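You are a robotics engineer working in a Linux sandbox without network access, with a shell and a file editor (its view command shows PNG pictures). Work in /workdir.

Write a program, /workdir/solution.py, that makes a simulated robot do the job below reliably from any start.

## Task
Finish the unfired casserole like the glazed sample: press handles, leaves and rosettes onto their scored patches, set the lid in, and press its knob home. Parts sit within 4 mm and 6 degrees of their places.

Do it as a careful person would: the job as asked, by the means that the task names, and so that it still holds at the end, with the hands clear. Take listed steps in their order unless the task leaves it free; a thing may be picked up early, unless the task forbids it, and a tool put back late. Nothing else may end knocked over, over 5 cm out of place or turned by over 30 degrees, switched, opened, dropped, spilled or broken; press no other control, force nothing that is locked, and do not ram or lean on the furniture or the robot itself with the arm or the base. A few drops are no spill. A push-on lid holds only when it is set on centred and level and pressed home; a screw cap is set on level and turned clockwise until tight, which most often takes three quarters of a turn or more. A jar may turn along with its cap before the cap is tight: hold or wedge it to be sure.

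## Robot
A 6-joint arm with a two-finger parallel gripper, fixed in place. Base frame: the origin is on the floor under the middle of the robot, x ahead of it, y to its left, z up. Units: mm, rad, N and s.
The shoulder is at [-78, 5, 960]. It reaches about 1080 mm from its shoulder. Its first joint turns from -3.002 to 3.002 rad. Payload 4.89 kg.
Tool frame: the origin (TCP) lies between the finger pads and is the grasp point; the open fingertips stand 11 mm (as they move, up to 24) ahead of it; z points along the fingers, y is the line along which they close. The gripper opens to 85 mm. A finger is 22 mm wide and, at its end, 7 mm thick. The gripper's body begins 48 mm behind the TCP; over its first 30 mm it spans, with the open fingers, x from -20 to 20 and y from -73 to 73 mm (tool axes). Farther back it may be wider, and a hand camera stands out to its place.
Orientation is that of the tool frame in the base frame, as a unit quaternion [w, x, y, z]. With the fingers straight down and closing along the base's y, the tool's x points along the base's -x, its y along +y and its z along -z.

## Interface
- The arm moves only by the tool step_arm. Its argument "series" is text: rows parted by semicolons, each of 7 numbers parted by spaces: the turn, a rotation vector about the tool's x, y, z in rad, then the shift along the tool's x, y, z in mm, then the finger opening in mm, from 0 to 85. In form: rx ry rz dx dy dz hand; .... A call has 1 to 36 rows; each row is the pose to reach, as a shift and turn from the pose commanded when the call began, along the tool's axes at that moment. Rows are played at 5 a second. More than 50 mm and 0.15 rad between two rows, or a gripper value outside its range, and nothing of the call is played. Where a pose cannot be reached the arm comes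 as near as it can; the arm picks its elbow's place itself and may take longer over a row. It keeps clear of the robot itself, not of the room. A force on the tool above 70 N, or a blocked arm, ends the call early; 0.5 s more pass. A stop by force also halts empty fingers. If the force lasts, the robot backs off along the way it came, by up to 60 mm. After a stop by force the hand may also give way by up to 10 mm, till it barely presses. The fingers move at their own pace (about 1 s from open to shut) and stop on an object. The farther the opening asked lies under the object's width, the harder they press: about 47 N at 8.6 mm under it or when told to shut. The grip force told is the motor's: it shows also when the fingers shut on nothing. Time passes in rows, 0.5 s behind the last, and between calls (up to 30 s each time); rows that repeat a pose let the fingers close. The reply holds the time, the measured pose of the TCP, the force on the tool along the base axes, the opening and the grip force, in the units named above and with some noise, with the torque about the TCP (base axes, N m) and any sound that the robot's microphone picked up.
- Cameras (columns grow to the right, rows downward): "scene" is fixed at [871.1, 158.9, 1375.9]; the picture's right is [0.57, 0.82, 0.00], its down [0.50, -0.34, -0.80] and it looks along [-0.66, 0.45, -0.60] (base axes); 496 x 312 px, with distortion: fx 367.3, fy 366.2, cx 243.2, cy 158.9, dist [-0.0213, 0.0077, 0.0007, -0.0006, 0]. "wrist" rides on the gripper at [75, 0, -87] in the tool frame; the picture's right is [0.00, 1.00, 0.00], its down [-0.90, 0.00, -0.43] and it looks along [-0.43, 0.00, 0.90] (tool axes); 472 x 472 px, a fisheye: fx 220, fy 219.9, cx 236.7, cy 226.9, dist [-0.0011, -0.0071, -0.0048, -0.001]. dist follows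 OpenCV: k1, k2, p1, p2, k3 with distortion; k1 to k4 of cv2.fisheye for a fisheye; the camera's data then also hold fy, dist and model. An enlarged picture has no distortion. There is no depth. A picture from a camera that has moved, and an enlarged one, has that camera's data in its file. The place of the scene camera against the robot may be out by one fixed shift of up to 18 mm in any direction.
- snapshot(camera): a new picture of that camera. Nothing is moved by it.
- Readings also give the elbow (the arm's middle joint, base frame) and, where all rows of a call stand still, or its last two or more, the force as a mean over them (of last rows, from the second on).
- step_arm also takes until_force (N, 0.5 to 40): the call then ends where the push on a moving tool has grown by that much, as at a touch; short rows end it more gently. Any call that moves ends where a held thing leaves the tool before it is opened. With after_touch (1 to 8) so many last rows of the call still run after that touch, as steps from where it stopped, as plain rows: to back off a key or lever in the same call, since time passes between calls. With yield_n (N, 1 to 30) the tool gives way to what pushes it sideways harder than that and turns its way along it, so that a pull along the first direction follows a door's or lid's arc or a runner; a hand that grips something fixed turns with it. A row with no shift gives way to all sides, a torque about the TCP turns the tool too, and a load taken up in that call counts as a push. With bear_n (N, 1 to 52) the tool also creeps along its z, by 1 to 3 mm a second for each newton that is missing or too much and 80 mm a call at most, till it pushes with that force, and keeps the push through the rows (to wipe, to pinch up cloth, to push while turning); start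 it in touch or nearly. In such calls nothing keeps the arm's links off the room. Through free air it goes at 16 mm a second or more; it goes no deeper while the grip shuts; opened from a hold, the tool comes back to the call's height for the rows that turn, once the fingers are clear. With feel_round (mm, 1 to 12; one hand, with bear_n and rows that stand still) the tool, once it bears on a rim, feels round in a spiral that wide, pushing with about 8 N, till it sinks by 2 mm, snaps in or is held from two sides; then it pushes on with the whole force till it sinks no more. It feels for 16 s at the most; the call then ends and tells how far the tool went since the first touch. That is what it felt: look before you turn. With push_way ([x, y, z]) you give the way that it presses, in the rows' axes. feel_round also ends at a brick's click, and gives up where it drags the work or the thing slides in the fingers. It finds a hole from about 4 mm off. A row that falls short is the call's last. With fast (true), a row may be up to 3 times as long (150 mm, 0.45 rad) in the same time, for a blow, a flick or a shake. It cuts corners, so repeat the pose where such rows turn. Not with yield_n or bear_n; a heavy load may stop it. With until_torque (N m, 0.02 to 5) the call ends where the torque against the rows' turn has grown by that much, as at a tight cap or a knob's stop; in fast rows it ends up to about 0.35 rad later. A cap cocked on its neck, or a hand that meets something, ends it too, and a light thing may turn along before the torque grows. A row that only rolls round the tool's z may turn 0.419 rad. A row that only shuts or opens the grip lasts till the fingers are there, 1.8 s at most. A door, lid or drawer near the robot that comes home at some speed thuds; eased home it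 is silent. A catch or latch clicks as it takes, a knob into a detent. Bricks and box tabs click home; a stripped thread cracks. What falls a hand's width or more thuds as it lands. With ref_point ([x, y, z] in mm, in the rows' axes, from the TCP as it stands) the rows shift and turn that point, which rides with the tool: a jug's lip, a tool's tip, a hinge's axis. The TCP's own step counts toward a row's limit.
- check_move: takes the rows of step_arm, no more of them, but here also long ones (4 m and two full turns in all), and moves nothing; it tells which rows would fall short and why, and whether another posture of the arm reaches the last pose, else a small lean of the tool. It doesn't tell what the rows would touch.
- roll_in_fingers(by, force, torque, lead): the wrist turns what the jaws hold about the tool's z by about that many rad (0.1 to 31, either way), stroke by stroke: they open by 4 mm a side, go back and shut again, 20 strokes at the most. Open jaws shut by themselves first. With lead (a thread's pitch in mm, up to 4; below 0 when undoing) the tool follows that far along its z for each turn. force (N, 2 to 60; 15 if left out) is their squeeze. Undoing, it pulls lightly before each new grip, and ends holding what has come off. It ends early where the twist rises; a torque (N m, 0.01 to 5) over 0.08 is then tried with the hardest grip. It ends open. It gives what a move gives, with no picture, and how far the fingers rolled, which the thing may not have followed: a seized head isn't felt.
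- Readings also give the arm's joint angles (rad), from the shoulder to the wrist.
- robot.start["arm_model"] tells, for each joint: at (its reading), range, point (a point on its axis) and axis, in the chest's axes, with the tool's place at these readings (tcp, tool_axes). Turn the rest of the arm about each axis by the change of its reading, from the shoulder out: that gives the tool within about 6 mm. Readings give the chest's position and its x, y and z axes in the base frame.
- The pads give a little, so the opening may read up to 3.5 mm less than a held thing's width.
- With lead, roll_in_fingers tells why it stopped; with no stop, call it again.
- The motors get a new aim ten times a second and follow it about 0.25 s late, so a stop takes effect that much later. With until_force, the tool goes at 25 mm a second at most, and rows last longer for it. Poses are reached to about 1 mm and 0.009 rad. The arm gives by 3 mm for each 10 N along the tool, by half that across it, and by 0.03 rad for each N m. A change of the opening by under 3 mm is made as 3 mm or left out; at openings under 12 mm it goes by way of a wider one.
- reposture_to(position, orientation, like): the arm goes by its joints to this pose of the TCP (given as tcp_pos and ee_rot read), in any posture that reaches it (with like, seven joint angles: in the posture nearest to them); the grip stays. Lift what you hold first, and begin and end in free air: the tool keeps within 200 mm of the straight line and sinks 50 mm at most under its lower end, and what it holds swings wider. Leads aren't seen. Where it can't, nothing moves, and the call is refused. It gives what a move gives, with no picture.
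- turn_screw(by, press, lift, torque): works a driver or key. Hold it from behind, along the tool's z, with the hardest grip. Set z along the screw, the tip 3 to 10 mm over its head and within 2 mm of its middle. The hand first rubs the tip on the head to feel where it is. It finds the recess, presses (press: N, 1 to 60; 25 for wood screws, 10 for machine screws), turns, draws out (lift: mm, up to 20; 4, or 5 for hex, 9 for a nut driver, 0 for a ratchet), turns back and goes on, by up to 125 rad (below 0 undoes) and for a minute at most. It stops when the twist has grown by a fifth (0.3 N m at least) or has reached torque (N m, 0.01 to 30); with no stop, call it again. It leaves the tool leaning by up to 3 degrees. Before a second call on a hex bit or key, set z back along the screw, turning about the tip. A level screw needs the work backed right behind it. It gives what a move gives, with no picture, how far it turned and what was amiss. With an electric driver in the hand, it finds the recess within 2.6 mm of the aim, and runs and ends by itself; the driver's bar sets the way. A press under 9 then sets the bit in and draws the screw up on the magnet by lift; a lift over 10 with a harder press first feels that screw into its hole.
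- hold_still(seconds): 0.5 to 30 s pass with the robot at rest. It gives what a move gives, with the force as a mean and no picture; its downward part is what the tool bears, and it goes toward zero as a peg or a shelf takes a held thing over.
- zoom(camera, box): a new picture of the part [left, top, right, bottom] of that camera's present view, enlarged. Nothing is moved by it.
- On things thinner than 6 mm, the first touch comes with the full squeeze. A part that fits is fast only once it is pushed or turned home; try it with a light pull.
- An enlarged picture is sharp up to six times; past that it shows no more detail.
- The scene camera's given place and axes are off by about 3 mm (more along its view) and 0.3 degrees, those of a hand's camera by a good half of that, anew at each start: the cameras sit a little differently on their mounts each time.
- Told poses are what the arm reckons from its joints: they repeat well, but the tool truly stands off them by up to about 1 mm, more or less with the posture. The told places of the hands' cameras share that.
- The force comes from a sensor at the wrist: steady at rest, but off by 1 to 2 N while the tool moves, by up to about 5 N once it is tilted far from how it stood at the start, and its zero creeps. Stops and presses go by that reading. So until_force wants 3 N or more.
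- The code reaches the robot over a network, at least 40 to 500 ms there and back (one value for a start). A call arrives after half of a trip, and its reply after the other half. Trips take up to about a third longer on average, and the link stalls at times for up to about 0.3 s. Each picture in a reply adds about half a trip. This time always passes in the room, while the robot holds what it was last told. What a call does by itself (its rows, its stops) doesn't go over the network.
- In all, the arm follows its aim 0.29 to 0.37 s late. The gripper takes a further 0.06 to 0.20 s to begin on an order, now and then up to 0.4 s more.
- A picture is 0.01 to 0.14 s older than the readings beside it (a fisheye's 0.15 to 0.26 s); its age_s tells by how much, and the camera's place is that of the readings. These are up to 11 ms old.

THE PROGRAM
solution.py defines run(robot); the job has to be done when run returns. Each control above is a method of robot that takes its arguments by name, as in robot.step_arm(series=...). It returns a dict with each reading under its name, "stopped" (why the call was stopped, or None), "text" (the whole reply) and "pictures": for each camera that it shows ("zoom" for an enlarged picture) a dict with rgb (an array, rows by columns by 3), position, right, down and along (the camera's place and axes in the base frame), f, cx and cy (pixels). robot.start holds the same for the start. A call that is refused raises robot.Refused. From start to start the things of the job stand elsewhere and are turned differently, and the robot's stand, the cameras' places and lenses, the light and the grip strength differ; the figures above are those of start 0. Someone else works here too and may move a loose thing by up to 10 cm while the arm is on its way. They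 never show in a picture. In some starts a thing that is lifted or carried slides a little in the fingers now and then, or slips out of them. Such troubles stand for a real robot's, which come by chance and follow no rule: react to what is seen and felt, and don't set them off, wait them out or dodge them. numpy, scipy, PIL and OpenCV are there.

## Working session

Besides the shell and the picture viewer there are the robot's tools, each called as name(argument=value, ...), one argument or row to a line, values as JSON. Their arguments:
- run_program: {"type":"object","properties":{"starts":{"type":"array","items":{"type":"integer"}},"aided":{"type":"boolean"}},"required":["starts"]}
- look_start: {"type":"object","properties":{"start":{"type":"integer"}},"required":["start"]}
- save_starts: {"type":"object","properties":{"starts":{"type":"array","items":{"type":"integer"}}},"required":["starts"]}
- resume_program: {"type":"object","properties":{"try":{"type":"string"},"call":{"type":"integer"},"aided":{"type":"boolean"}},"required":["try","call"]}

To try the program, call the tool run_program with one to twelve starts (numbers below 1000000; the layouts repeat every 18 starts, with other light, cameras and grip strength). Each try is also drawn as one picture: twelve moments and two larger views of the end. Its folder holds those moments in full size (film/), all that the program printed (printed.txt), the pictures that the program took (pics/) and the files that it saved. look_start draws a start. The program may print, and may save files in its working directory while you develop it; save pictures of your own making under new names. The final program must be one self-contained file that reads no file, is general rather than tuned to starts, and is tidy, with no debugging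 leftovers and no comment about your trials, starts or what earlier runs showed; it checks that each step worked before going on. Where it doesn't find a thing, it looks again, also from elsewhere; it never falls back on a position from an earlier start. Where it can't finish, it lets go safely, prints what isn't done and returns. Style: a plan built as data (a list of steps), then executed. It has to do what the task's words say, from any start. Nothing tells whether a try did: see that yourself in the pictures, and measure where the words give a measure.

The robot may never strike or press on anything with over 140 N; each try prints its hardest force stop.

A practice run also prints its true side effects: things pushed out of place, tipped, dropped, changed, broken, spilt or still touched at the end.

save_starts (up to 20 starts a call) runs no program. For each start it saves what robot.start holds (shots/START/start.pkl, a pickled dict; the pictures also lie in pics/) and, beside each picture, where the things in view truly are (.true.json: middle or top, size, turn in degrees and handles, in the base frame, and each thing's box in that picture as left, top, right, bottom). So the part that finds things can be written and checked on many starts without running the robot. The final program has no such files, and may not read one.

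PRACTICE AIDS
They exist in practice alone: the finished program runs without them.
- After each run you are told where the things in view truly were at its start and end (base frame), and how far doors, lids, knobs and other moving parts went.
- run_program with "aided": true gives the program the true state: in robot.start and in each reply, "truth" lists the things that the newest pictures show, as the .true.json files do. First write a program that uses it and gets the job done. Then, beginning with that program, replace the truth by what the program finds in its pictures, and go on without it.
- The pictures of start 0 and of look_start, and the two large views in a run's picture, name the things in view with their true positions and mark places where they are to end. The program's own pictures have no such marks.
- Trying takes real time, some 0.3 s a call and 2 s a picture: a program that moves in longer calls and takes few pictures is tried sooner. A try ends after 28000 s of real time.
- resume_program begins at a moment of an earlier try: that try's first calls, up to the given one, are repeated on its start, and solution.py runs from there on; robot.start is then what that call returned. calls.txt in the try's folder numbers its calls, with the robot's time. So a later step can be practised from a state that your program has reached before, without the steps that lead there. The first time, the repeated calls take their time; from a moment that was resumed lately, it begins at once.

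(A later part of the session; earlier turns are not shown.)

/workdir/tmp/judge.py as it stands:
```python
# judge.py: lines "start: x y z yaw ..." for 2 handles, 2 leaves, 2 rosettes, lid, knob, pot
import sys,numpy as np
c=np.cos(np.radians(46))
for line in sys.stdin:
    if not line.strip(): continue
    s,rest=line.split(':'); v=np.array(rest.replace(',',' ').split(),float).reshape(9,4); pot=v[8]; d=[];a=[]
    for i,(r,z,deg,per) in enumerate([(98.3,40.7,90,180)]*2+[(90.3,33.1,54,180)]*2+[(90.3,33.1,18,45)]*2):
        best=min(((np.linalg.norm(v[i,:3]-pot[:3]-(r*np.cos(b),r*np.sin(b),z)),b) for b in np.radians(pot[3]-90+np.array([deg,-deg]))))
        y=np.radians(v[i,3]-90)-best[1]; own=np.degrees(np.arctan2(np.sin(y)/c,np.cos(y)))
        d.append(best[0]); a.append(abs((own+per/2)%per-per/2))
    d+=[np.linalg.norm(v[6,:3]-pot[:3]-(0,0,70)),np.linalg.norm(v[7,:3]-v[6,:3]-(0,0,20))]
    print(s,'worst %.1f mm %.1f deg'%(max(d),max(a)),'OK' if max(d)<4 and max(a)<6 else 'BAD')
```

```bash
cd /workdir && sed -n 860,1200p solution.py
```

```text
            view, places = self.eye.whole(), disc(self.pot[:3, 3], 500, 10)
            for _, guess in search(view, SAMPLE, view.paint("glaze", self.bench), turns(1), places, least=0.15):
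                seen = fit([view], SAMPLE, guess, (12, 12, 0, 0, 0, 0))
                if match(view, SAMPLE, seen) > 0.5 and norm((seen - self.pot)[:3, 3]) > 220:
                    self.sample = [(SAMPLE_HULL, frame(seen[:3, 3], UP, self.pot[:3, 0]))]
                    return

    def look_at_pot(self, pot, degrees):
        """A view of the whole pot from above and from this side of its front."""
        front, middle = bearing(pot[:3, 0]), apply(pot, UP * 100)
        side = unit(level(front + rad(degrees)) + 1.45 * UP)
        if self.arm.aim[2, 3] < BENCH + 135:
            self.arm.move(self.arm.above(self.arm.aim))
        self.arm.move(self.eye.stand(middle, 270, side, level(front - 0.8 * rad(degrees))), hand=85)
        return self.eye.zoom(middle, 135)

    def track_pot(self, view, covers=()):
        """Follow the pot, which slides a little under a push."""
        pot = fit([view], POT, self.pot, (3, 3, 0, 0, 0, 1.5), covers)
        self.pot = pot if match(view, POT, pot, covers) > 0.5 else None
        if self.pot is None:
            raise Trouble("the casserole is not where it was")

    def open_places(self, view, pot, places):
        """These places set down on the slab, the bat or the bench, without those that the pot hides."""
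        on_slab = (abs(apply(inv(self.slab), places)[:, :2]) < (85, 120)).all(1)
        on_bat = norm(apply(inv(pot), places)[:, :2], axis=1) < 110
        places = np.column_stack([places[:, :2], BENCH + SLAB.height * on_slab + BAT_HEIGHT * on_bat])
        return places[~POT_HULL.hides(apply(inv(pot), places + 10 * UP), apply(inv(pot), view.eye))]

    def sees(self, view, kind, T, covers=(), least=0.58):
        """Whether the view shows the outline and the colour of such a thing at pose T."""
        edges = match(view, kind.shape, T, covers)
        paint = filled(view, kind.shape, T, view.paint(kind.paint, self.bench, shaded=True), covers)
        return edges > least and paint > 0.3

    def look_from(self, side, place, radius):
        """A view of a place from this side, or None where the arm does not get there."""
        for distance in (400, 320, 250):
            with suppress(OutOfReach):
                tool = self.eye.stand(place, distance, side)
                if self.room(tool, 85) > 25:
                    self.arm.travel(tool, hand=85)
                    return self.eye.zoom(place, radius)
        return None

    def slants(self, place):
        """Sides from which a place is seen aslant, past the pot and not from beyond."""
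        sides = unit(level(bearing(place - self.pot[:3, 3]) + rad([45, -45, 0, 90, -90, 135, -135, 180])) + 1.1 * UP)
        return [side for side in sides if side @ self.arm.outward(place) < 0.3
                and not POT.hides(apply(inv(self.pot), [place]), apply(inv(self.pot), place + 400 * side))[0]]

    def standing(self, kind, wide, places):
        """The poses of the things of this kind that stand upright at any of these places in the present view."""
        for _, guess in search(wide, kind.shape, wide.paint(kind.paint, self.bench), kind.stances(), places):
            view = self.eye.zoom(kind.middle(guess), kind.shape.radius + 25)
            thing = fit([view], kind.shape, guess, (3, 3, 0, 0, 0, 8 * (kind.folds < ROUND)))
            if kind.face_up(view, thing) and self.sees(view, kind, thing, least=0.85):
                yield thing

    def find_neighbours(self, kind, place):
        """Note the loose things of other kinds near a place, which may hide a thing there or block the fingers."""
        wide = self.look_from(UP, place, 195)
        if wide is None:
            return
        places = self.open_places(wide, self.pot, disc(place, 160, 2.5))
        self.neighbours = [(other, T) for other in self.haunts if other is not kind
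                           for T in self.standing(other, wide, places)]
        for other, T in self.neighbours:
            if other.folds == ROUND:
                self.remember(T[:3, 3], other)

    def look_for(self, kind, centre, side):
        """A loose thing of this kind near a place: its pose and whether it stands upright, or None."""
        wide = self.look_from(side, centre, 195)
        if wide is None:
            return None
        places = self.open_places(wide, self.pot, disc(centre, 195, 2.5))
        for thing in self.standing(kind, wide, places):
            if not self.missed(thing):
                return thing, True
        guesses = search(wide, kind.shape, wide.paint(kind.paint, self.bench), kind.rests(), places, least=0.12)
        spots = [np.r_[kind.middle(T)[:2], lowest(T, kind.shape.points)] for _, T in guesses]
        if kind.folds == ROUND and norm((centre - self.pot[:3, 3])[:2]) < 90:
            spots.insert(0, np.r_[centre[:2], BENCH + 125])
        for spot, view in [(spot, self.eye.zoom(spot, kind.shape.radius + 35)) for spot in spots]:
            thing = self.locate(kind, spot, view)
            if thing is not None and self.missed(thing) < 6:
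                upright = lean_of(thing) > 176 and kind.face_up(view, thing) and not self.missed(thing)
                return frame(thing[:3, 3], UP, thing[:3, 0]) if upright else thing, upright
        return None

    def missed(self, thing):
        """How often the fingers have gone for something at this pose in vain."""
        return sum(norm(thing[:3, 3] - miss) < 8 for miss in self.misses)

    def locate(self, kind, spot, view):
        """The pose of a thing that lies anyhow near a spot, from a view of it and two more; None if it isn't there."""
        shape, covers, views = kind.shape, self.solids(), [view]

        def refit(T, across, up, tilt):
            return fit(views, shape, T, (across, across, up, tilt, tilt, tilt), covers, pose(kind.middle(T)))

        def merit(T):
            marks = [marked(v, T, kind.mark) for v in views
                     if kind.mark is not None and unit(v.eye - T[:3, 3]) @ T[:3, 2] > 0.3]
            edges = np.mean([match(v, shape, T, covers) for v in views])
            buried = np.mean(self.gaps(apply(T, shape.points[::20])) < -3.5)
            return edges - 1.5 * buried + 0.2 * any(marks) - 0.1 * bool(marks)

        guesses = [moved(rest, spot + self.chance.normal(0, shape.radius / 5, 3) * (1, 1, 0))
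                   for rest in kind.rests() * (6 // len(kind.tips))]
        guesses = [refit(T, shape.radius / 4, 0, 15) for T in guesses]
        guesses = [T for T in guesses if self.sees(view, kind, T, covers, least=0.65)]
        if not guesses:
            return None
        middle = kind.middle(max(guesses, key=merit))
        self.find_neighbours(kind, middle)
        covers = self.solids()
        others = (self.look_from(side, middle, shape.radius + 30) for side in self.slants(middle))
        views += islice(filter(None, others), 2)
        thing = refit(max((refit(T, 2, 6, 12) for T in guesses), key=merit), 1, 1, 4)
        sure = len(views) > 1 and merit(thing) > 0.7 and self.sees(view, kind, thing, covers)
        return self.settled(kind, thing) if sure else None

    def settled(self, kind, thing):
        """The thing brought to rest on the bench, the bat or the slab, if it nearly does."""
        lift = min(BENCH + np.array([0, BAT_HEIGHT, SLAB.height]) - lowest(thing, kind.shape.points), key=abs)
        return moved(thing, lift * UP) if abs(lift) < 3 else thing

    def find(self, kind):
        """Look for a loose thing of this kind where it is likely to be, then all round the pot."""
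        foot, sides = self.pot[:3, 3], level(bearing(self.pot[:3, 0]) + rad([0, 60, -60, 120, -120]))
        looks = [(centre, UP) for centre in (*self.haunts[kind], *(foot + 220 * sides))]
        looks += [(foot + 100 * side, unit(side + UP)) for side in sides[:3]]
        for centre, side in looks:
            found = self.look_for(kind, centre, side)
            if found:
                return found
        raise Lost(f"no loose {kind.name} was found")

    def free_place(self):
        """The place on the slab that is farthest from the parts on it."""
        self.arm.travel(self.eye.stand(self.slab[:3, 3], 400), hand=85)
        view, grid = self.eye.zoom(self.slab[:3, 3], 170), disc(UP * 25, 150, 4)
        self.slab = fit([view], SLAB, self.slab, (5, 5, 0, 0, 0, 1.5), [(POT, self.pot)])
        paint = np.max([view.paint(kind.paint, self.bench) for kind in (HANDLES, LEAVES, ROSETTES)], axis=0)
        top, inner = (apply(self.slab, grid[(abs(grid[:, :2]) < half).all(1)]) for half in ((78, 113), (50, 75)))
        parts = top[sample(blur(paint, 2), view.project(top)) > 0.5]
        room = norm(inner[:, None] - parts, axis=2).min(1, initial=75)
        return inner[np.argmax(room - 0.05 * norm(inner - self.slab[:3, 3], axis=1))]

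    # ---- taking and carrying

    def solids(self, but=None):
        """The shapes and poses of all that is known to stand in the way, but for one step's thing."""
        trimmings = [(step.kind.shape, self.pot @ step.seat) for step in self.placed - {but}]
        loose = [(kind.shape, T) for kind, T in self.neighbours]
        return [(SLAB, self.slab), (POT, self.pot), *trimmings, *loose, *self.sample]

    def gaps(self, points):
        """How far each of these points keeps off the solids; the pot is given a wider berth."""
        return np.min([shape.distance(apply(inv(T), points)) - 1.5 * (shape is POT) for shape, T in self.solids()], 0)

    def room(self, tool, opening):
        """How far the hand keeps off the bench and the solids."""
        hand = apply(tool, hand_outline(opening))
        return min(hand[:, 2].min() - BENCH, self.gaps(hand).min())

    def reaches(self, *goals, spare=5):
        """Whether the arm gets to all these poses with its links well off the solids."""
        arm = self.arm
        return arm.reaches(*goals, spare=spare) and all(self.gaps(arm.links(T)).min() > LINK_RADIUS for T in goals)

    def handiest(self, T, count, hold, rise, opening=None):
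        """T turned by a count-th of a turn or several, to where the arm holds it best and can lift it; or None."""
        options = sorted((T @ turn for turn in turns(count)), key=lambda P: P[:3, 0] @ self.arm.outward(P[:3, 3]))
        return next((P for P in options[:max(2, count // 2)]
                     if (opening is None or self.room(moved(P @ hold, UP), opening) > 3)
                     and self.reaches(P @ hold, P @ pose(UP * rise) @ hold, spare=15)), None)

    def plan_hold(self, kind, thing, seat):
        """The hold with the least lean, and how the upright thing and its seat are turned for it; or None."""
        for lean in rad([0, 10, 15, 20, 25, 30, 35]):
            hold, is_round = kind.hold(lean), kind.folds == ROUND
            start = self.handiest(thing, kind.folds, hold, 145 if is_round else 60, kind.width + 14)
            end = self.handiest(seat, ROUND if is_round else 2, hold, 45)
            if start is not None and end is not None:
                return hold, start, end
        return None

    def take(self, kind, hold, thing):
        """Go down to an upright thing, looking at it twice on the way, and pinch it."""
        self.arm.travel(moved(thing @ hold, UP * 38), hand=kind.width + 14)
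        for last in (False, True):
            view = self.eye.zoom(kind.middle(thing), kind.shape.radius + 15)
            seen = fit([view], kind.shape, thing, (2.5, 2.5, 0, 0, 0, 4 * (kind.folds < ROUND)))
            if not self.sees(view, kind, seen, least=0.5) or last and norm(offset(thing, seen)[:2]) > 2.5:
                raise Trouble(f"the {kind.name} is not where it was")
            thing = seen
            if not last and self.arm.move(moved(thing @ hold, UP * 30), thing @ hold, step=5, touch=5):
                raise Trouble(f"the fingers met something beside the {kind.name}")
        self.held, self.way = kind, [self.arm.aim]
        self.grasp()

    def pick(self, step):
        """Find the step's thing and take it. Gives the tool's pose in its frame, and its seat in the pot's frame."""
        kind = step.kind
        for _ in range(7):
            self.neighbours = []
            thing, upright = self.find(kind)
            plan = upright and self.plan_hold(kind, thing, self.pot @ step.seat @ pose((0, -kind.low, 0)))
            self.misses.append(thing[:3, 3])
            self.remember(thing[:3, 3])
            if plan:
                hold, start, end = plan
                self.take(kind, hold, start)
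                self.misses.pop()
                return hold, inv(self.pot) @ end
            if upright:
                self.find_neighbours(kind, kind.middle(thing))
            self.set_right(kind, thing)
        raise Trouble(f"the {kind.name} cannot be set upright")

    def remember(self, place, kind=None):
        """Note a place at which to look first for this kind, or else for what is sought."""
        kind = kind or self.sought
        others = [haunt for haunt in self.haunts[kind] if norm((haunt - place)[:2]) > 30]
        self.haunts[kind] = [np.r_[place[:2], BENCH], *others]

    def grasp(self):
        self.arm.still(6, self.held.grip)
        self.check_hold()

    def holds(self):
        return self.arm.squeeze > 8 and self.arm.width > self.arm.hand + 1

    def check_hold(self):
        if not self.holds():
            raise Slipped(f"the {self.held.name} is not in the fingers")
        if abs(self.arm.width - self.held.width) > max(2.5, self.held.spare / 4):
            raise Trouble(f"the {self.held.name} sits askew in the fingers")

    def carry(self, *goals):
        self.way += goals
        self.arm.move(*goals, step=22)
        self.check_hold()

    def headroom(self, place):
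        """The height at which the held part clears what stands near this place."""
        shape = self.held.shape
        if (abs(apply(inv(self.slab), place)[:2]) < np.add((85, 120), shape.radius + 35)).all():
            return BENCH + 37 + (HANDLE.height if self.sought is HANDLES else shape.height)
        gaps = [norm((place - spot)[:2]) - kind.shape.radius for kind in (LIDS, KNOBS) for spot in self.haunts[kind]]
        return BENCH + (45 if min(gaps, default=0) < shape.radius + 45 else 16)

    def round_the_pot(self, hold, end):
        """Poses of the tool that take the held part upright, low and round the pot's near side toward end."""
        arm, centre, start = self.arm, self.pot[:3, 3], self.arm.aim @ inv(hold)
        near = bearing(-arm.outward(centre))
        sides = [wrap(bearing(T[:3, 3] - centre) - near) for T in (start, end)]
        yaws = [wrap(bearing(T[:3, 0]) - bearing(-arm.outward(T[:3, 3]))) for T in (start, end)]
        radii = np.array([norm((T[:3, 3] - centre)[:2]) for T in (start, end)])
        route = [at_height(start, max(self.headroom(start[:3, 3]), start[2, 3] + 12)) @ hold]
        count = int(max(abs(sides[1] - sides[0]) / 0.12, abs(yaws[1] - yaws[0]) / 0.3)) + 2
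        for side, yaw in zip(np.linspace(*sides, count)[1:], np.linspace(*yaws, count)[1:]):
            for radius in max(150, *(radii - 300 * abs(side - np.array(sides)))) + np.arange(0, 60, 6):
                place = centre + radius * level(near + side)
                tool = at_height(pose(place, UP * (bearing(-arm.outward(place)) + yaw)), self.headroom(place)) @ hold
                if self.room(tool, self.held.width) > 5:
                    break
            route.append(tool)
        return route

    def leave(self, step=None):
        """Note that the fingers are about to let go, and of which step's thing on its seat."""
        self.held, self.way = None, []
        self.placed |= {step} - {None}

    def put_back(self):
        """Set what is held down where it was taken, and open the fingers."""
        arm, kind, way = self.arm, self.held, self.way
        self.leave()
        try:
            arm.still(6, kind.grip)
            if self.holds():
                nearest = np.argmin([norm(T[:3, 3] - arm.tool[:3, 3]) for T in way])
                arm.move(*way[nearest:0:-1], moved(way[0], 12 * UP), step=22)
                arm.move(moved(way[0], -10 * UP), step=2, touch=3)
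        except Slipped:
            pass
        self.remember(apply(arm.tool, UP * fingertips(arm.width)))
        arm.still(4, kind.ease)

    def let_go(self):
        """Put down what is held, and lift the hand clear."""
        arm = self.arm
        try:
            if self.held:
                self.put_back()
            if arm.aim[2, 3] < BENCH + 200:
                arm.withdraw(-45 * arm.aim[:3, 2])
            arm.move(arm.above(arm.aim))
        except (Trouble, self.robot.Refused) as trouble:
            print(f"letting go: {trouble}")

    # ---- things that have fallen

    def grips(self, kind, thing):
        """The ways to pinch a thing as it lies: a cost, the tool's pose, and the width."""
        for (middle, way, width, slip), sign, degrees in product(PINCHES[kind], (1, -1), LEANS):
            way = sign * thing[:3, :3] @ way
            if abs(way[2]) > 0.8:
                continue
            jaws = frame(apply(thing, middle), way, -UP) @ frame((0, 0, 0), *level(rad([degrees, degrees + 90])))
            failures = sum(norm((T - jaws)[:3, 3]) < 45 and abs(T[:3, 1] @ way) > 0.85 for T in self.failed)
            if failures > 1 or lean_of(jaws) > lean_limit(jaws[2, :3]) + 1:
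                continue
            cost = 60 * failures + lean_of(jaws) / 3 - 10 * jaws[:3, 2] @ self.arm.outward(jaws[:3, 3])
            for aside, depth in PADS:
                tool = jaws @ pose((aside, 0, depth - fingertips(width)))
                if kind.shape.distance(apply(inv(thing) @ tool, hand_outline(width + kind.spare))).min() > 0.5:
                    room = min(self.room(T, width + kind.spare) for T in (tool, *way_out(tool)))
                    if room > 0.2:
                        yield cost + slip / depth - 4 * min(room, 3), tool, width

    def release(self, kind, held, width):
        """A cost, and the tool's pose that sets a thing, held at this pose in it, most nearly upright on the origin."""
        lean = rad(min(lean_of(held), lean_limit(held[:3, 2])))
        tool = inv(frame(kind.middle(held), np.sin(lean) * level(bearing(held[:3, 2])) - np.cos(lean) * UP, (1, 0, 0)))
        foot, finger = lowest(tool @ held, kind.shape.points), lowest(tool, hand_outline(width))
        tip, drop = 180 - lean_of(tool @ held), max(foot - finger, 0)
        cost = np.interp(tip, (0, kind.topple, kind.topple + 10, 100, 180), (0, 25, 80, 120, 200))
        return cost + drop + lean_of(tool) / 3, moved(tool, (drop - foot) * UP)

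    def plan_regrasp(self, kind, thing, place):
        """The tool's poses that take a thing from where it lies to the most upright rest at place, and the width."""
        outward = self.arm.outward(place)
        plans = [(cost + more, start, down, width) for cost, start, width in self.grips(kind, thing)
                 for more, down in [self.release(kind, inv(start) @ thing, width)]]
        for _, start, down, width in sorted(plans, key=lambda plan: plan[0]):
```

```bash
cd /workdir && sed -n 1200,1530p solution.py
```

```text
        for _, start, down, width in sorted(plans, key=lambda plan: plan[0]):
            if not self.reaches(start, *way_out(start)[2:]):
                continue
            top = (inv(start) @ thing)[:3, 2]
            ends = (moved(turn @ down, place) for turn in turns(12))
            for end in sorted(ends, key=lambda T: T[:3, :3] @ (10 * top + (1, 0, -5)) @ outward):
                if (end[:3, 2] @ outward > -0.2 and self.room(moved(end, 4 * UP), width + 10) > 3
                        and self.reaches(end, *way_out(end)[2::2])):
                    return start, end, width
        return None

    def is_free(self, stroke):
        """Whether the shut fingers can get to these poses, through them and away."""
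        path = [*way_out(stroke[0]), *stroke, *way_out(stroke[-1])]
        return all(self.room(T, 0) > 0.5 for T in path) and self.reaches(*path)

    def plan_rocking(self, lid, place):
        """The tool's poses through which the shut fingers rock a lid on its back till its rim can be pinched."""
        stub, outward = apply(lid, UP * LID.height), self.arm.outward(lid[:3, 3])
        for side in level(bearing(outward) + rad([0, 40, -40, 80, -80, 120, -120])):
            tools = (frame(stub + 42 * side, lean * outward - UP, -outward) for lean in (0, 0.3, 0.6))
            strokes = ([moved(T @ pose(-fingertips(0) * UP), up * UP) for up in range(75, 0, -14)] for T in tools)
            stroke = next(filter(self.is_free, strokes), None)
            if stroke and self.plan_regrasp(LIDS, frame(stub, -UP - side / 2, side) @ pose(-UP * LID.height), place):
                return stroke
        return None

    def plan_nudge(self, kind, thing):
        """The tool's poses through which the shut fingers push a thing toward the open; or None."""
        points, middle = apply(thing, kind.shape.points[::10]), kind.middle(thing)
        away, hand = level(bearing(middle - self.pot[:3, 3])), hand_outline(0)

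        def cramp(way):
            end = np.r_[middle[:2], BENCH + 4] + 50 * way
            return max(norm(end - self.pot[:3, 3]), 165) + max(norm(end[:2]), PLUMB_REACH) - self.gaps([end])[0] / 2

        ways = [way for way in level(rad(np.arange(0, 360, 12)))
                if min(self.gaps(points + 3 * UP + way * gone).min() for gone in range(10, 60, 10)) > -4]
        stances = list(product((0, 6, -6, 12, -12), (2.5, 5, 11), (0, 0.3, 0.6, 0.95), turns(8)))
        for way, (aside, height, lean, turn) in product(sorted(ways, key=cramp), stances):
            tips = frame(middle + aside * np.cross(UP, way), downward(middle) - lean * away, away)
            tool = tips @ turn @ pose(-fingertips(0) * UP)
            tool = moved(tool, (points[:, 2].min() + height - lowest(tool, hand)) * UP)
            if self.room(tool, 0) < 0.5:
                continue
            touch = next((gone for gone in range(-kind.shape.radius - 36, 0, 2)
                          if kind.shape.distance(apply(inv(thing) @ moved(tool, gone * way), hand)).min() < 0), None)
            stroke = [moved(tool, (touch + gone) * way) for gone in range(-7, 50, 7)] if touch else []
            if stroke and self.is_free(stroke):
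                return stroke
        return None

    def plan_clearing(self, kind, thing):
        """The tool's poses through which the shut fingers push a thing's nearest neighbour away from it; or None."""
        gaps = [other.shape.distance(apply(inv(T) @ thing, kind.shape.points)).min() for other, T in self.neighbours]
        if min(gaps, default=np.inf) > 30:
            return None
        nearest = self.neighbours.pop(np.argmin(gaps))
        self.neighbours.append((kind, thing))
        return self.plan_nudge(*nearest)

    def reach_in(self, kind, tool, opening):
        """Bring the fingers to a pose beside a thing, feeling for anything in their way."""
        arm, (above, leaning, *way) = self.arm, way_out(tool)[::-1]
        arm.travel(above, hand=opening)
        if arm.move(leaning, touch=10) or arm.move(*way, tool, step=5, touch=4) and norm((arm.tool - tool)[:3, 3]) > 2:
            arm.move(*(T for T in (*way[::-1], leaning) if T[2, 3] > arm.tool[2, 3] + 3), above)
            raise Trouble(f"the fingers met something beside the {kind.name}")

    def back_out(self):
        way = way_out(self.arm.aim)
        self.arm.withdraw((way[2] - self.arm.aim)[:3, 3])
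        self.arm.move(*way[3:])

    def nudge(self, kind, thing, place):
        """Push a thing that cannot be pinched as it lies, or else what hems it in."""
        on_back = kind is LIDS and lean_of(thing) < 40
        stroke = (on_back and self.plan_rocking(thing, place) or self.plan_nudge(kind, thing)
                  or self.plan_clearing(kind, thing))
        if stroke is None:
            raise Trouble(f"the {kind.name} can be neither pinched nor pushed as it lies")
        self.reach_in(kind, stroke[0], 0)
        self.arm.move(stroke[-1], step=3, touch=10)
        self.arm.withdraw((stroke[0] - stroke[1])[:3, 3] / 2)
        self.back_out()
        self.track_pot(self.look_at_pot(self.pot, 0))

    def set_right(self, kind, thing):
        """Pinch a thing as it lies, and set it down on a free place of the slab, as nearly upright as the hand can."""
        arm, place = self.arm, self.free_place()
        plan = self.plan_regrasp(kind, thing, place)
        if plan is None:
            return self.nudge(kind, thing, place)
        start, end, width = plan
        self.failed.append(start)
        self.reach_in(kind, start, width + kind.spare)
        self.held, self.way = replace(kind, grip=width - 3, ease=width + kind.spare), [arm.aim]
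        for grip in width - np.array([3, 6, 8]) if kind.grip else [0]:
            arm.still(6, grip)
            if arm.width > grip + 2:
                break
        self.held = replace(self.held, width=arm.width, grip=grip)
        way, over = way_out(start), way_out(end)[-1]
        if kind.folds < ROUND:
            self.carry(*way)
            base = frame(apply(arm.aim, UP * (fingertips(width) + 30)), UP, -arm.outward(start[:3, 3]))
            self.carry(*self.round_the_pot(inv(base) @ arm.aim, frame(place, UP, -arm.outward(place))))
        else:
            self.carry(*way[:-1])
            self.carry(arm.above(way[-1]), arm.above(over))
        self.carry(over, moved(end, 45 * UP), moved(end, 1.4 * kind.spare * UP))
        touch = arm.feel(-UP, 3.5 * kind.spare, force=2.5, step=1)
        self.remember(place)
        self.failed, self.misses = [], []
        self.leave()
        arm.play([touch] * 5, width + 10)
        self.back_out()

    # ---- handles, leaves and rosettes

    def look_at_patch(self, kind, seat, guess, spread):
        """Follow the pot, and find the part that lies on the patch between the fingers. None if it isn't seen."""
        self.track_pot(self.eye.zoom(apply(self.pot, 0.6 * seat[:3, 3] + 48 * UP), 110), [(kind.shape, guess)])
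        view = self.eye.zoom(kind.middle(self.pot @ seat), 40)
        part = fit([view], kind.shape, laid_on(self.pot @ seat, guess), spread)
        self.pot = fit([view], POT, self.pot, (1, 1, 0, 0, 0, 1), [(kind.shape, part)])
        return part if self.sees(view, kind, part) else None

    def touch_patch(self, kind, seat, hold):
        """Rest the held part on its patch, correcting till it lies true. Gives the hold as it then is."""
        arm = self.arm
        for _ in range(5):
            place = self.pot @ seat
            arm.move(place @ pose(8 * UP) @ hold)
            self.check_hold()
            arm.feel(-place[:3, 2], 18, force=2, step=0.5)
            part = self.look_at_patch(kind, seat, arm.tool @ inv(hold), (2.5, 1.5, 0, kind.sway, 0, kind.swivel))
            if part is None:
                raise Trouble(f"the {kind.name} sits askew in the fingers")
            hold, error = inv(part) @ arm.tool, offset(self.pot @ seat, part)
            if norm(error[:2]) < 1.7 and norm(error[3:]) < 3:
                return hold
            arm.move(moved(arm.aim, 6 * place[:3, 2]))
        raise Trouble(f"the {kind.name} does not come to lie true on its patch")

    def stick(self, step, seat, nominal):
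        """Press the held part on and ease the fingers; unless it stays clear of both, pinch it and press harder."""
        arm, kind, hold = self.arm, step.kind, nominal
        for force in np.linspace(2.5, 6, 8):
            hold = self.touch_patch(kind, seat, hold)
            normal, touch = (self.pot @ seat)[:3, 2], arm.tool
            downhill = unit(normal * normal[2] - UP)
            arm.bear(-normal, force)
            arm.still(5, kind.ease)
            drift = min((arm.tool - touch)[:3, 3] @ downhill, 0)
            arm.play([moved(arm.aim, 2 * normal * (not kind.sway) + (kind.low / 2 - drift) * downhill)] * 3)
            play, centred = (arm.width - kind.width) / 2, laid_on(self.pot @ seat, arm.tool @ inv(hold))
            spread = (2.5, 2.5, 0, kind.sway, 0, 2 * kind.swivel)
            part = self.look_at_patch(kind, seat, moved(centred, downhill * play / 2), spread)
            if part is None:
                part = moved(centred, downhill * play)
            slide = (apply(part, UP * kind.pinch) - apply(centred, UP * kind.pinch)) @ downhill
            error = offset(self.pot @ seat, part)
            if 0.4 - play < slide < play - 0.8 and norm(error[:2]) < 2.7 and norm(error[3:]) < 4:
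                self.leave(step)
                arm.withdraw(max(slide, 0) * downhill + normal, hand=max(kind.ease, 25))
                return
            proud = np.clip(offset(np.eye(4), hold @ inv(nominal))[2], -5, 5) if kind.sway else 0
            hold = pose(UP * proud) @ nominal
            across = apply(inv(self.pot @ seat) @ centred, UP * kind.pinch)[1]
            again = self.pot @ seat @ pose((error[0], across, 0.3)) @ hold
            arm.play(arm.path([again], 5) + [again] * 2)
            self.grasp()
        raise Trouble(f"the {kind.name} does not stay on its patch")

    def press_on(self, step):
        """Take a part to its patch, and press it on till it stays there when the fingers open."""
        hold, seat = self.pick(step)
        over = self.pot @ seat @ pose(45 * UP)
        self.carry(*self.round_the_pot(hold, over), over @ hold)
        self.track_pot(self.eye.zoom(apply(self.pot, 0.6 * seat[:3, 3] + 48 * UP), 110), [(step.kind.shape, over)])
        self.stick(step, seat, hold)
        self.arm.withdraw(20 * over[:3, 2], step=3)
        self.arm.withdraw(25 * over[:3, 2])

    # ---- lid and knob

    def measure_hold(self, kind, hold):
        """The tool's pose in the frame of the round thing that it holds up."""
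        guess = self.arm.tool @ inv(hold)
        view = self.eye.zoom(kind.middle(guess), kind.shape.radius + 15)
        thing = fit([view], kind.shape, guess, (3, 0.7, 3, 0, 4, 0), axes=guess @ pose(UP * kind.pinch))
        if not self.sees(view, kind, thing):
            raise Trouble(f"the {kind.name} sits askew in the fingers")
        return inv(thing) @ self.arm.tool

    def lower_onto(self, step, sight):
        """Take a round thing and rest it on its seat, which sight finds. Gives the tool's pose at the touch."""
        arm, kind = self.arm, step.kind
        hold, seat = self.pick(step)
        over = self.pot @ seat @ pose(32 * UP)
        self.carry(at_height(arm.aim @ inv(hold), over[2, 3]) @ hold, over @ hold)
        for _ in range(4):
            hold = self.measure_hold(kind, hold)
            place = sight(seat, [(kind.shape, arm.tool @ inv(hold))])
            arm.move(place @ pose(18 * UP) @ hold)
            touch = arm.feel(-UP, 28, force=3, step=1.5)
            if offset(place, touch @ inv(hold))[2] < 4:
                return touch
            arm.move(place @ pose(32 * UP) @ hold)
            self.check_hold()
        raise Trouble(f"the {kind.name} does not go down onto its seat")

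    def sight_mouth(self, seat, covers):
        self.track_pot(self.eye.zoom(apply(self.pot, 100 * UP), 125), covers)
        return self.pot @ seat

    def sight_stub(self, seat, covers):
        self.sight_mouth(seat, covers + [(LID, self.pot @ LID_SEAT)])
        view, covers = self.eye.zoom(apply(self.pot, 125 * UP), 90), covers + [(POT, self.pot)]
        lid = fit_in_gap(view, LID, self.pot @ seat @ inv(KNOB_SEAT), covers)
        if marked(view, self.pot, GALLERY) or not self.sees(view, LIDS, lid, covers):
            raise Trouble("the lid is not seen in the casserole")
        return lid @ KNOB_SEAT

    def set_in(self, step):
        """Take the lid by its stub and lower it into the pot's mouth."""
        touch = self.lower_onto(step, self.sight_mouth)
        self.leave(step)
        self.arm.play([touch] * 5, step.kind.ease)
        self.arm.withdraw(50 * UP)

    def press_home(self, step):
        """Lower the knob onto the lid's stub and push till it snaps home."""
        arm = self.arm
        touch = self.lower_onto(step, self.sight_stub)
        while "snap" not in arm.play([moved(arm.aim, -2.5 * UP)] * 4)["text"]:
            if arm.push(-UP) > 55 or arm.aim[2, 3] < touch[2, 3] - 30:
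                raise Trouble("the knob does not snap home")
        self.leave(step)
        arm.play([moved(touch, -2 * UP)] * 3)
        arm.still(4, step.kind.ease)
        arm.withdraw(50 * UP)

    # ---- checking

    def is_done(self, step):
        """Whether the step's thing is seen sitting true on its seat, from one side or another."""
        kind, is_round = step.kind, step.kind.folds == ROUND
        side = 0.55 * np.degrees(bearing(step.seat[:3, 3]))
        for degrees in (side, side - np.copysign(30, side)):
            self.track_pot(self.look_at_pot(self.pot, degrees))
            seat, covers = self.pot @ step.seat, self.solids(but=step) * (kind is LIDS)
            view = self.eye.zoom(kind.middle(seat), kind.shape.radius + 20)
            thing = fit([view], kind.shape, seat, (2, 2, 0, kind.sway / 3, 0, 3 * (not is_round)), covers)
            error, gaping = offset(seat, thing), kind is LIDS and marked(view, self.pot, GALLERY)
            seen = self.sees(view, kind, thing, covers) and not gaping
            if seen and norm(error[:3]) < 4 and norm(error[3:]) < 6:
                return True
        return False

    def finish(self, step, tries=12):
        """Do a step, anew after any trouble, till it is seen to be done."""
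        self.sought = step.kind
        while tries > 0:
            tries -= 1
            try:
                if self.pot is None:
                    self.survey()
                if step in (self.placed if step.kind is KNOBS else self.begun) and self.is_done(step):
                    self.placed.add(step)
                    return True
                if step in self.placed:
                    print(f"{step.text}: the {step.kind.name} is not on its seat")
                    self.remember(apply(self.pot @ step.seat, 80 * UP))
                self.placed.discard(step)
                self.begun.append(step)
                step.action(self, step)
            except (Trouble, self.robot.Refused) as trouble:
                print(f"{step.text}: {trouble}")
                self.let_go()
                tries -= 3 * isinstance(trouble, Lost)
        return False

    def review(self, steps):
        """Go over these steps, doing again what has come undone, till a round finds them all done."""
        for _ in range(4):
            before = len(self.begun)
            if not all(self.finish(step) for step in steps):
                break
            if len(self.begun) == before:
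                return True
        return False


@dataclass(frozen=True, eq=False)
class Step:
    text: str
    action: callable
    kind: Kind
    seat: np.ndarray        # in the pot's frame
    review: bool = False    # whether all the work so far is looked over after it


PLAN = [
    Step("press on the first handle", Job.press_on, HANDLES, seat_on(np.eye(4), 90)),
    Step("press on the second handle", Job.press_on, HANDLES, seat_on(np.eye(4), -90)),
    Step("press on the first leaf", Job.press_on, LEAVES, seat_on(np.eye(4), 54)),
    Step("press on the second leaf", Job.press_on, LEAVES, seat_on(np.eye(4), -54)),
    Step("press on the first rosette", Job.press_on, ROSETTES, seat_on(np.eye(4), 18)),
    Step("press on the second rosette", Job.press_on, ROSETTES, seat_on(np.eye(4), -18), review=True),
    Step("set the lid in", Job.set_in, LIDS, LID_SEAT),
    Step("press the knob home", Job.press_home, KNOBS, LID_SEAT @ KNOB_SEAT, review=True),
]


def run(robot):
    job = Job(robot)
    try:
        for count, step in enumerate(PLAN, 1):
            if not job.finish(step) or step.review and not job.review(PLAN[:count]):
                undone = [other for other in PLAN if other not in job.placed] or [step]
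                print("Not done:", "; ".join(other.text for other in undone))
                return
    finally:
        job.let_go()
    print("The casserole is finished.")
```

```bash
cd /workdir && python tmp/judge.py <<'E'
7020: 451 606 843 45 313 745 844 45 293 690 836 -99 396 587 836 9 341 595 836 63 302 633 835 27 382 676 873 -62 382 676 893 -79 382 676 803 -45
7021: 346 641 844 45 208 780 844 45 186 723 835 -99 292 621 836 9 196 667 835 28 235 629 835 63 277 709 873 110 277 709 893 75 276 710 803 -45
7022: 311 673 844 46 451 536 844 45 292 617 836 -99 395 515 836 10 301 563 836 28 340 523 836 -117 381 604 873 -89 381 604 893 99 381 604 803 -44
7023: 384 537 844 46 244 674 843 45 328 516 836 -171 223 617 836 81 274 523 835 64 233 562 835 28 312 604 873 113 312 604 893 18 313 605 803 -45
7024: 305 674 844 46 446 539 843 46 286 618 836 -98 390 518 837 10 336 525 836 -116 295 564 835 28 374 605 873 -177 374 605 893 -159 375 606 803 -44
7025: 277 709 843 45 417 570 843 45 258 653 836 -99 361 551 837 9 266 598 835 28 306 559 836 62 347 640 873 -94 347 640 893 -100 347 640 803 -45
7026: 102 745 845 44 239 606 844 45 81 689 836 -101 183 586 836 -171 89 635 836 27 128 595 836 62 170 675 873 42 170 675 893 -158 170 675 803 -45
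7027: 244 745 844 45 382 606 844 45 224 689 836 -99 327 586 836 9 271 594 835 63 232 633 835 27 313 674 873 103 313 674 893 -9 313 676 803 -45
E
cmp solution.py tmp/final_143.py && echo same; ls runs/144_start7025 runs/144_start7025/film; cut -c1-170 runs/144_start7025/calls.txt | sed -n 205,305p; grep -il thud runs/143_*/*.txt runs/144_*/*.txt
```

```text
7020 worst 2.3 mm 0.0 deg OK
7021 worst 2.3 mm 0.7 deg OK
7022 worst 1.7 mm 1.4 deg OK
7023 worst 2.8 mm 1.4 deg OK
7024 worst 1.5 mm 0.0 deg OK
7025 worst 1.6 mm 0.7 deg OK
7026 worst 2.1 mm 2.9 deg OK
7027 worst 2.4 mm 0.0 deg OK
same
runs/144_start7025:
calls.txt
film
film.png
pics
printed.txt
solution.py

runs/144_start7025/film:
00_0s.png
01_30s.png
02_56s.png
03_80s.png
04_119s.png
05_157s.png
06_210s.png
07_272s.png
08_343s.png
09_438s.png
10_547s.png
11_662s.png
205 401.2 s step_arm
206 401.2 s zoom
207 401.4 s zoom
208 409.4 s step_arm
209 410.6 s step_arm
210 410.6 s zoom
211 410.8 s zoom
212 415.6 s step_arm
213 415.7 s zoom
214 418.3 s step_arm
215 418.3 s zoom
216 420.8 s step_arm
217 422.2 s step_arm
218 424.1 s step_arm
219 426.3 s step_arm
220 428.0 s step_arm
221 429.8 s step_arm
222 437.7 s step_arm
223 440.5 s step_arm
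224 440.5 s zoom
225 440.7 s zoom
226 442.9 s step_arm
227 442.9 s zoom
228 443.1 s zoom
229 450.4 s step_arm
230 450.4 s zoom
231 450.6 s zoom
232 455.4 s step_arm
233 455.5 s zoom
234 458.1 s step_arm
235 458.1 s zoom
236 460.8 s step_arm
237 462.1 s step_arm
238 464.1 s step_arm
239 466.2 s step_arm
240 467.7 s step_arm
241 470.5 s step_arm
242 478.4 s step_arm
243 481.0 s step_arm
244 481.0 s zoom
245 481.2 s zoom
246 483.4 s step_arm
247 483.5 s zoom
248 483.6 s zoom
249 490.9 s step_arm
250 490.9 s zoom
251 491.1 s zoom
252 495.9 s step_arm
253 496.0 s zoom
254 498.6 s step_arm
255 498.7 s zoom
256 501.1 s step_arm
257 502.8 s step_arm
258 504.8 s step_arm
259 506.9 s step_arm
260 508.6 s step_arm
261 510.2 s step_arm
262 518.1 s step_arm
263 520.7 s step_arm
264 520.7 s zoom
265 520.9 s zoom
266 523.1 s step_arm
267 523.1 s zoom
268 523.3 s zoom
269 530.6 s step_arm
270 530.6 s zoom
271 530.8 s zoom
272 535.6 s step_arm
273 535.7 s zoom
274 538.3 s step_arm
275 538.3 s zoom
276 541.0 s step_arm
277 546.5 s step_arm
278 546.5 s zoom
279 546.7 s zoom
280 547.9 s step_arm
281 549.2 s step_arm
282 552.9 s step_arm
283 554.2 s step_arm
284 555.9 s step_arm
285 557.7 s step_arm
286 563.4 s step_arm
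287 563.5 s zoom
288 563.6 s zoom
289 568.9 s step_arm
290 568.9 s zoom
291 569.1 s zoom
292 573.5 s step_arm
293 573.5 s zoom
294 576.2 s step_arm
295 576.2 s zoom
296 578.8 s step_arm
297 584.6 s step_arm
298 584.6 s zoom
299 584.7 s zoom
300 584.9 s zoom
301 586.1 s step_arm
302 587.4 s step_arm
303 590.9 s step_arm
304 592.2 s step_arm
305 593.8 s step_arm
```

View /workdir/runs/144_start7025/film.png

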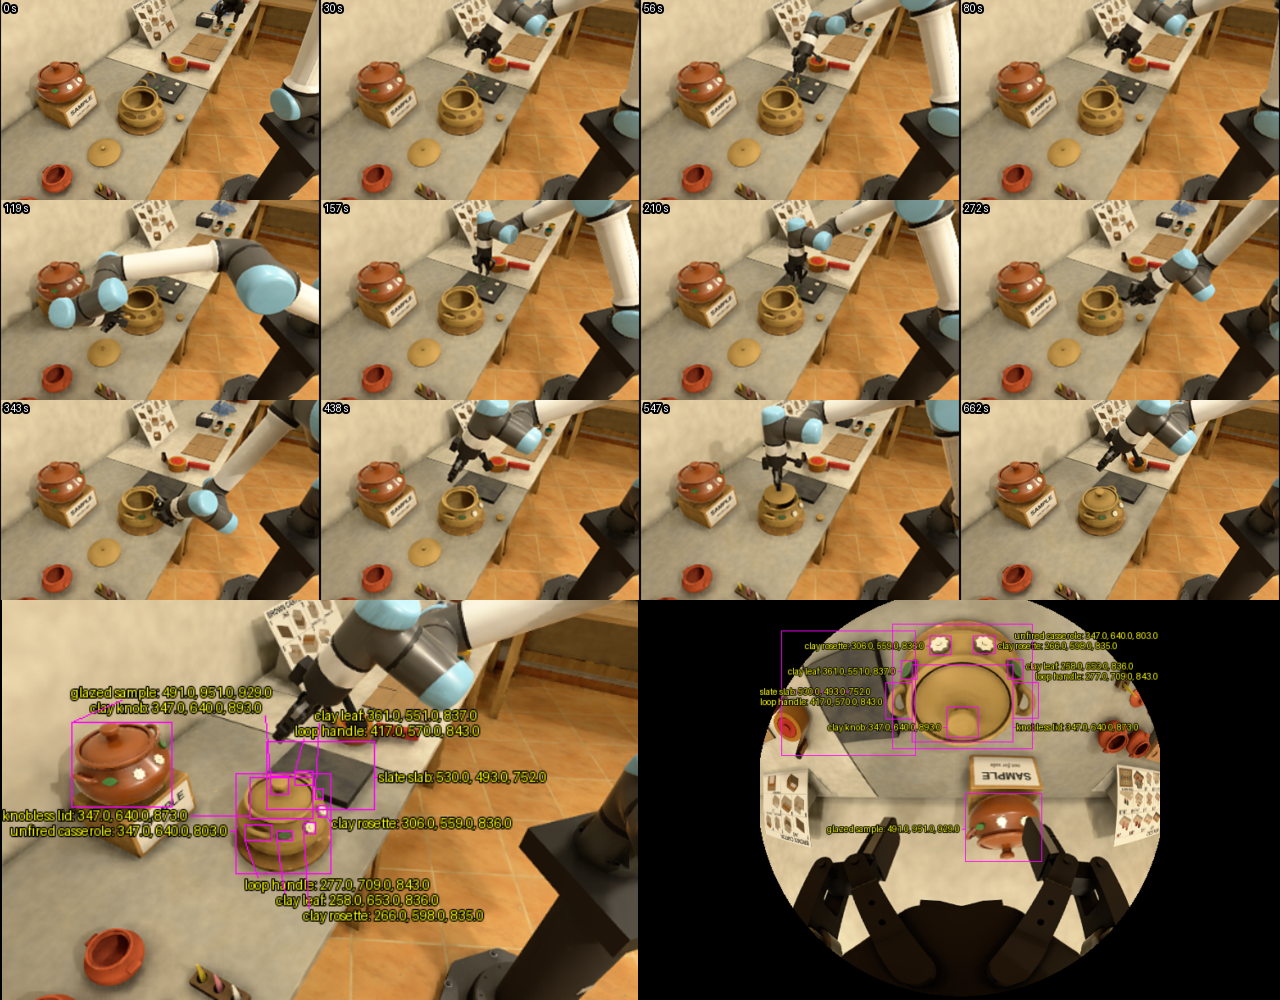

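```bash
cd /workdir && for d in runs/143_* runs/144_*; do cmp -s solution.py $d/solution.py || echo "differs: $d"; done; cat runs/143_*/printed.txt runs/144_*/printed.txt | sort | uniq -c
```

```text
     18 The casserole is finished.
      1 press on the first handle: the handle is not where it was
      2 press on the first leaf: the leaf is not where it was
      1 press on the second handle: the handle is not where it was
      1 press on the second leaf: it slipped out of the fingers
      3 set the lid in: it slipped out of the fingers
```

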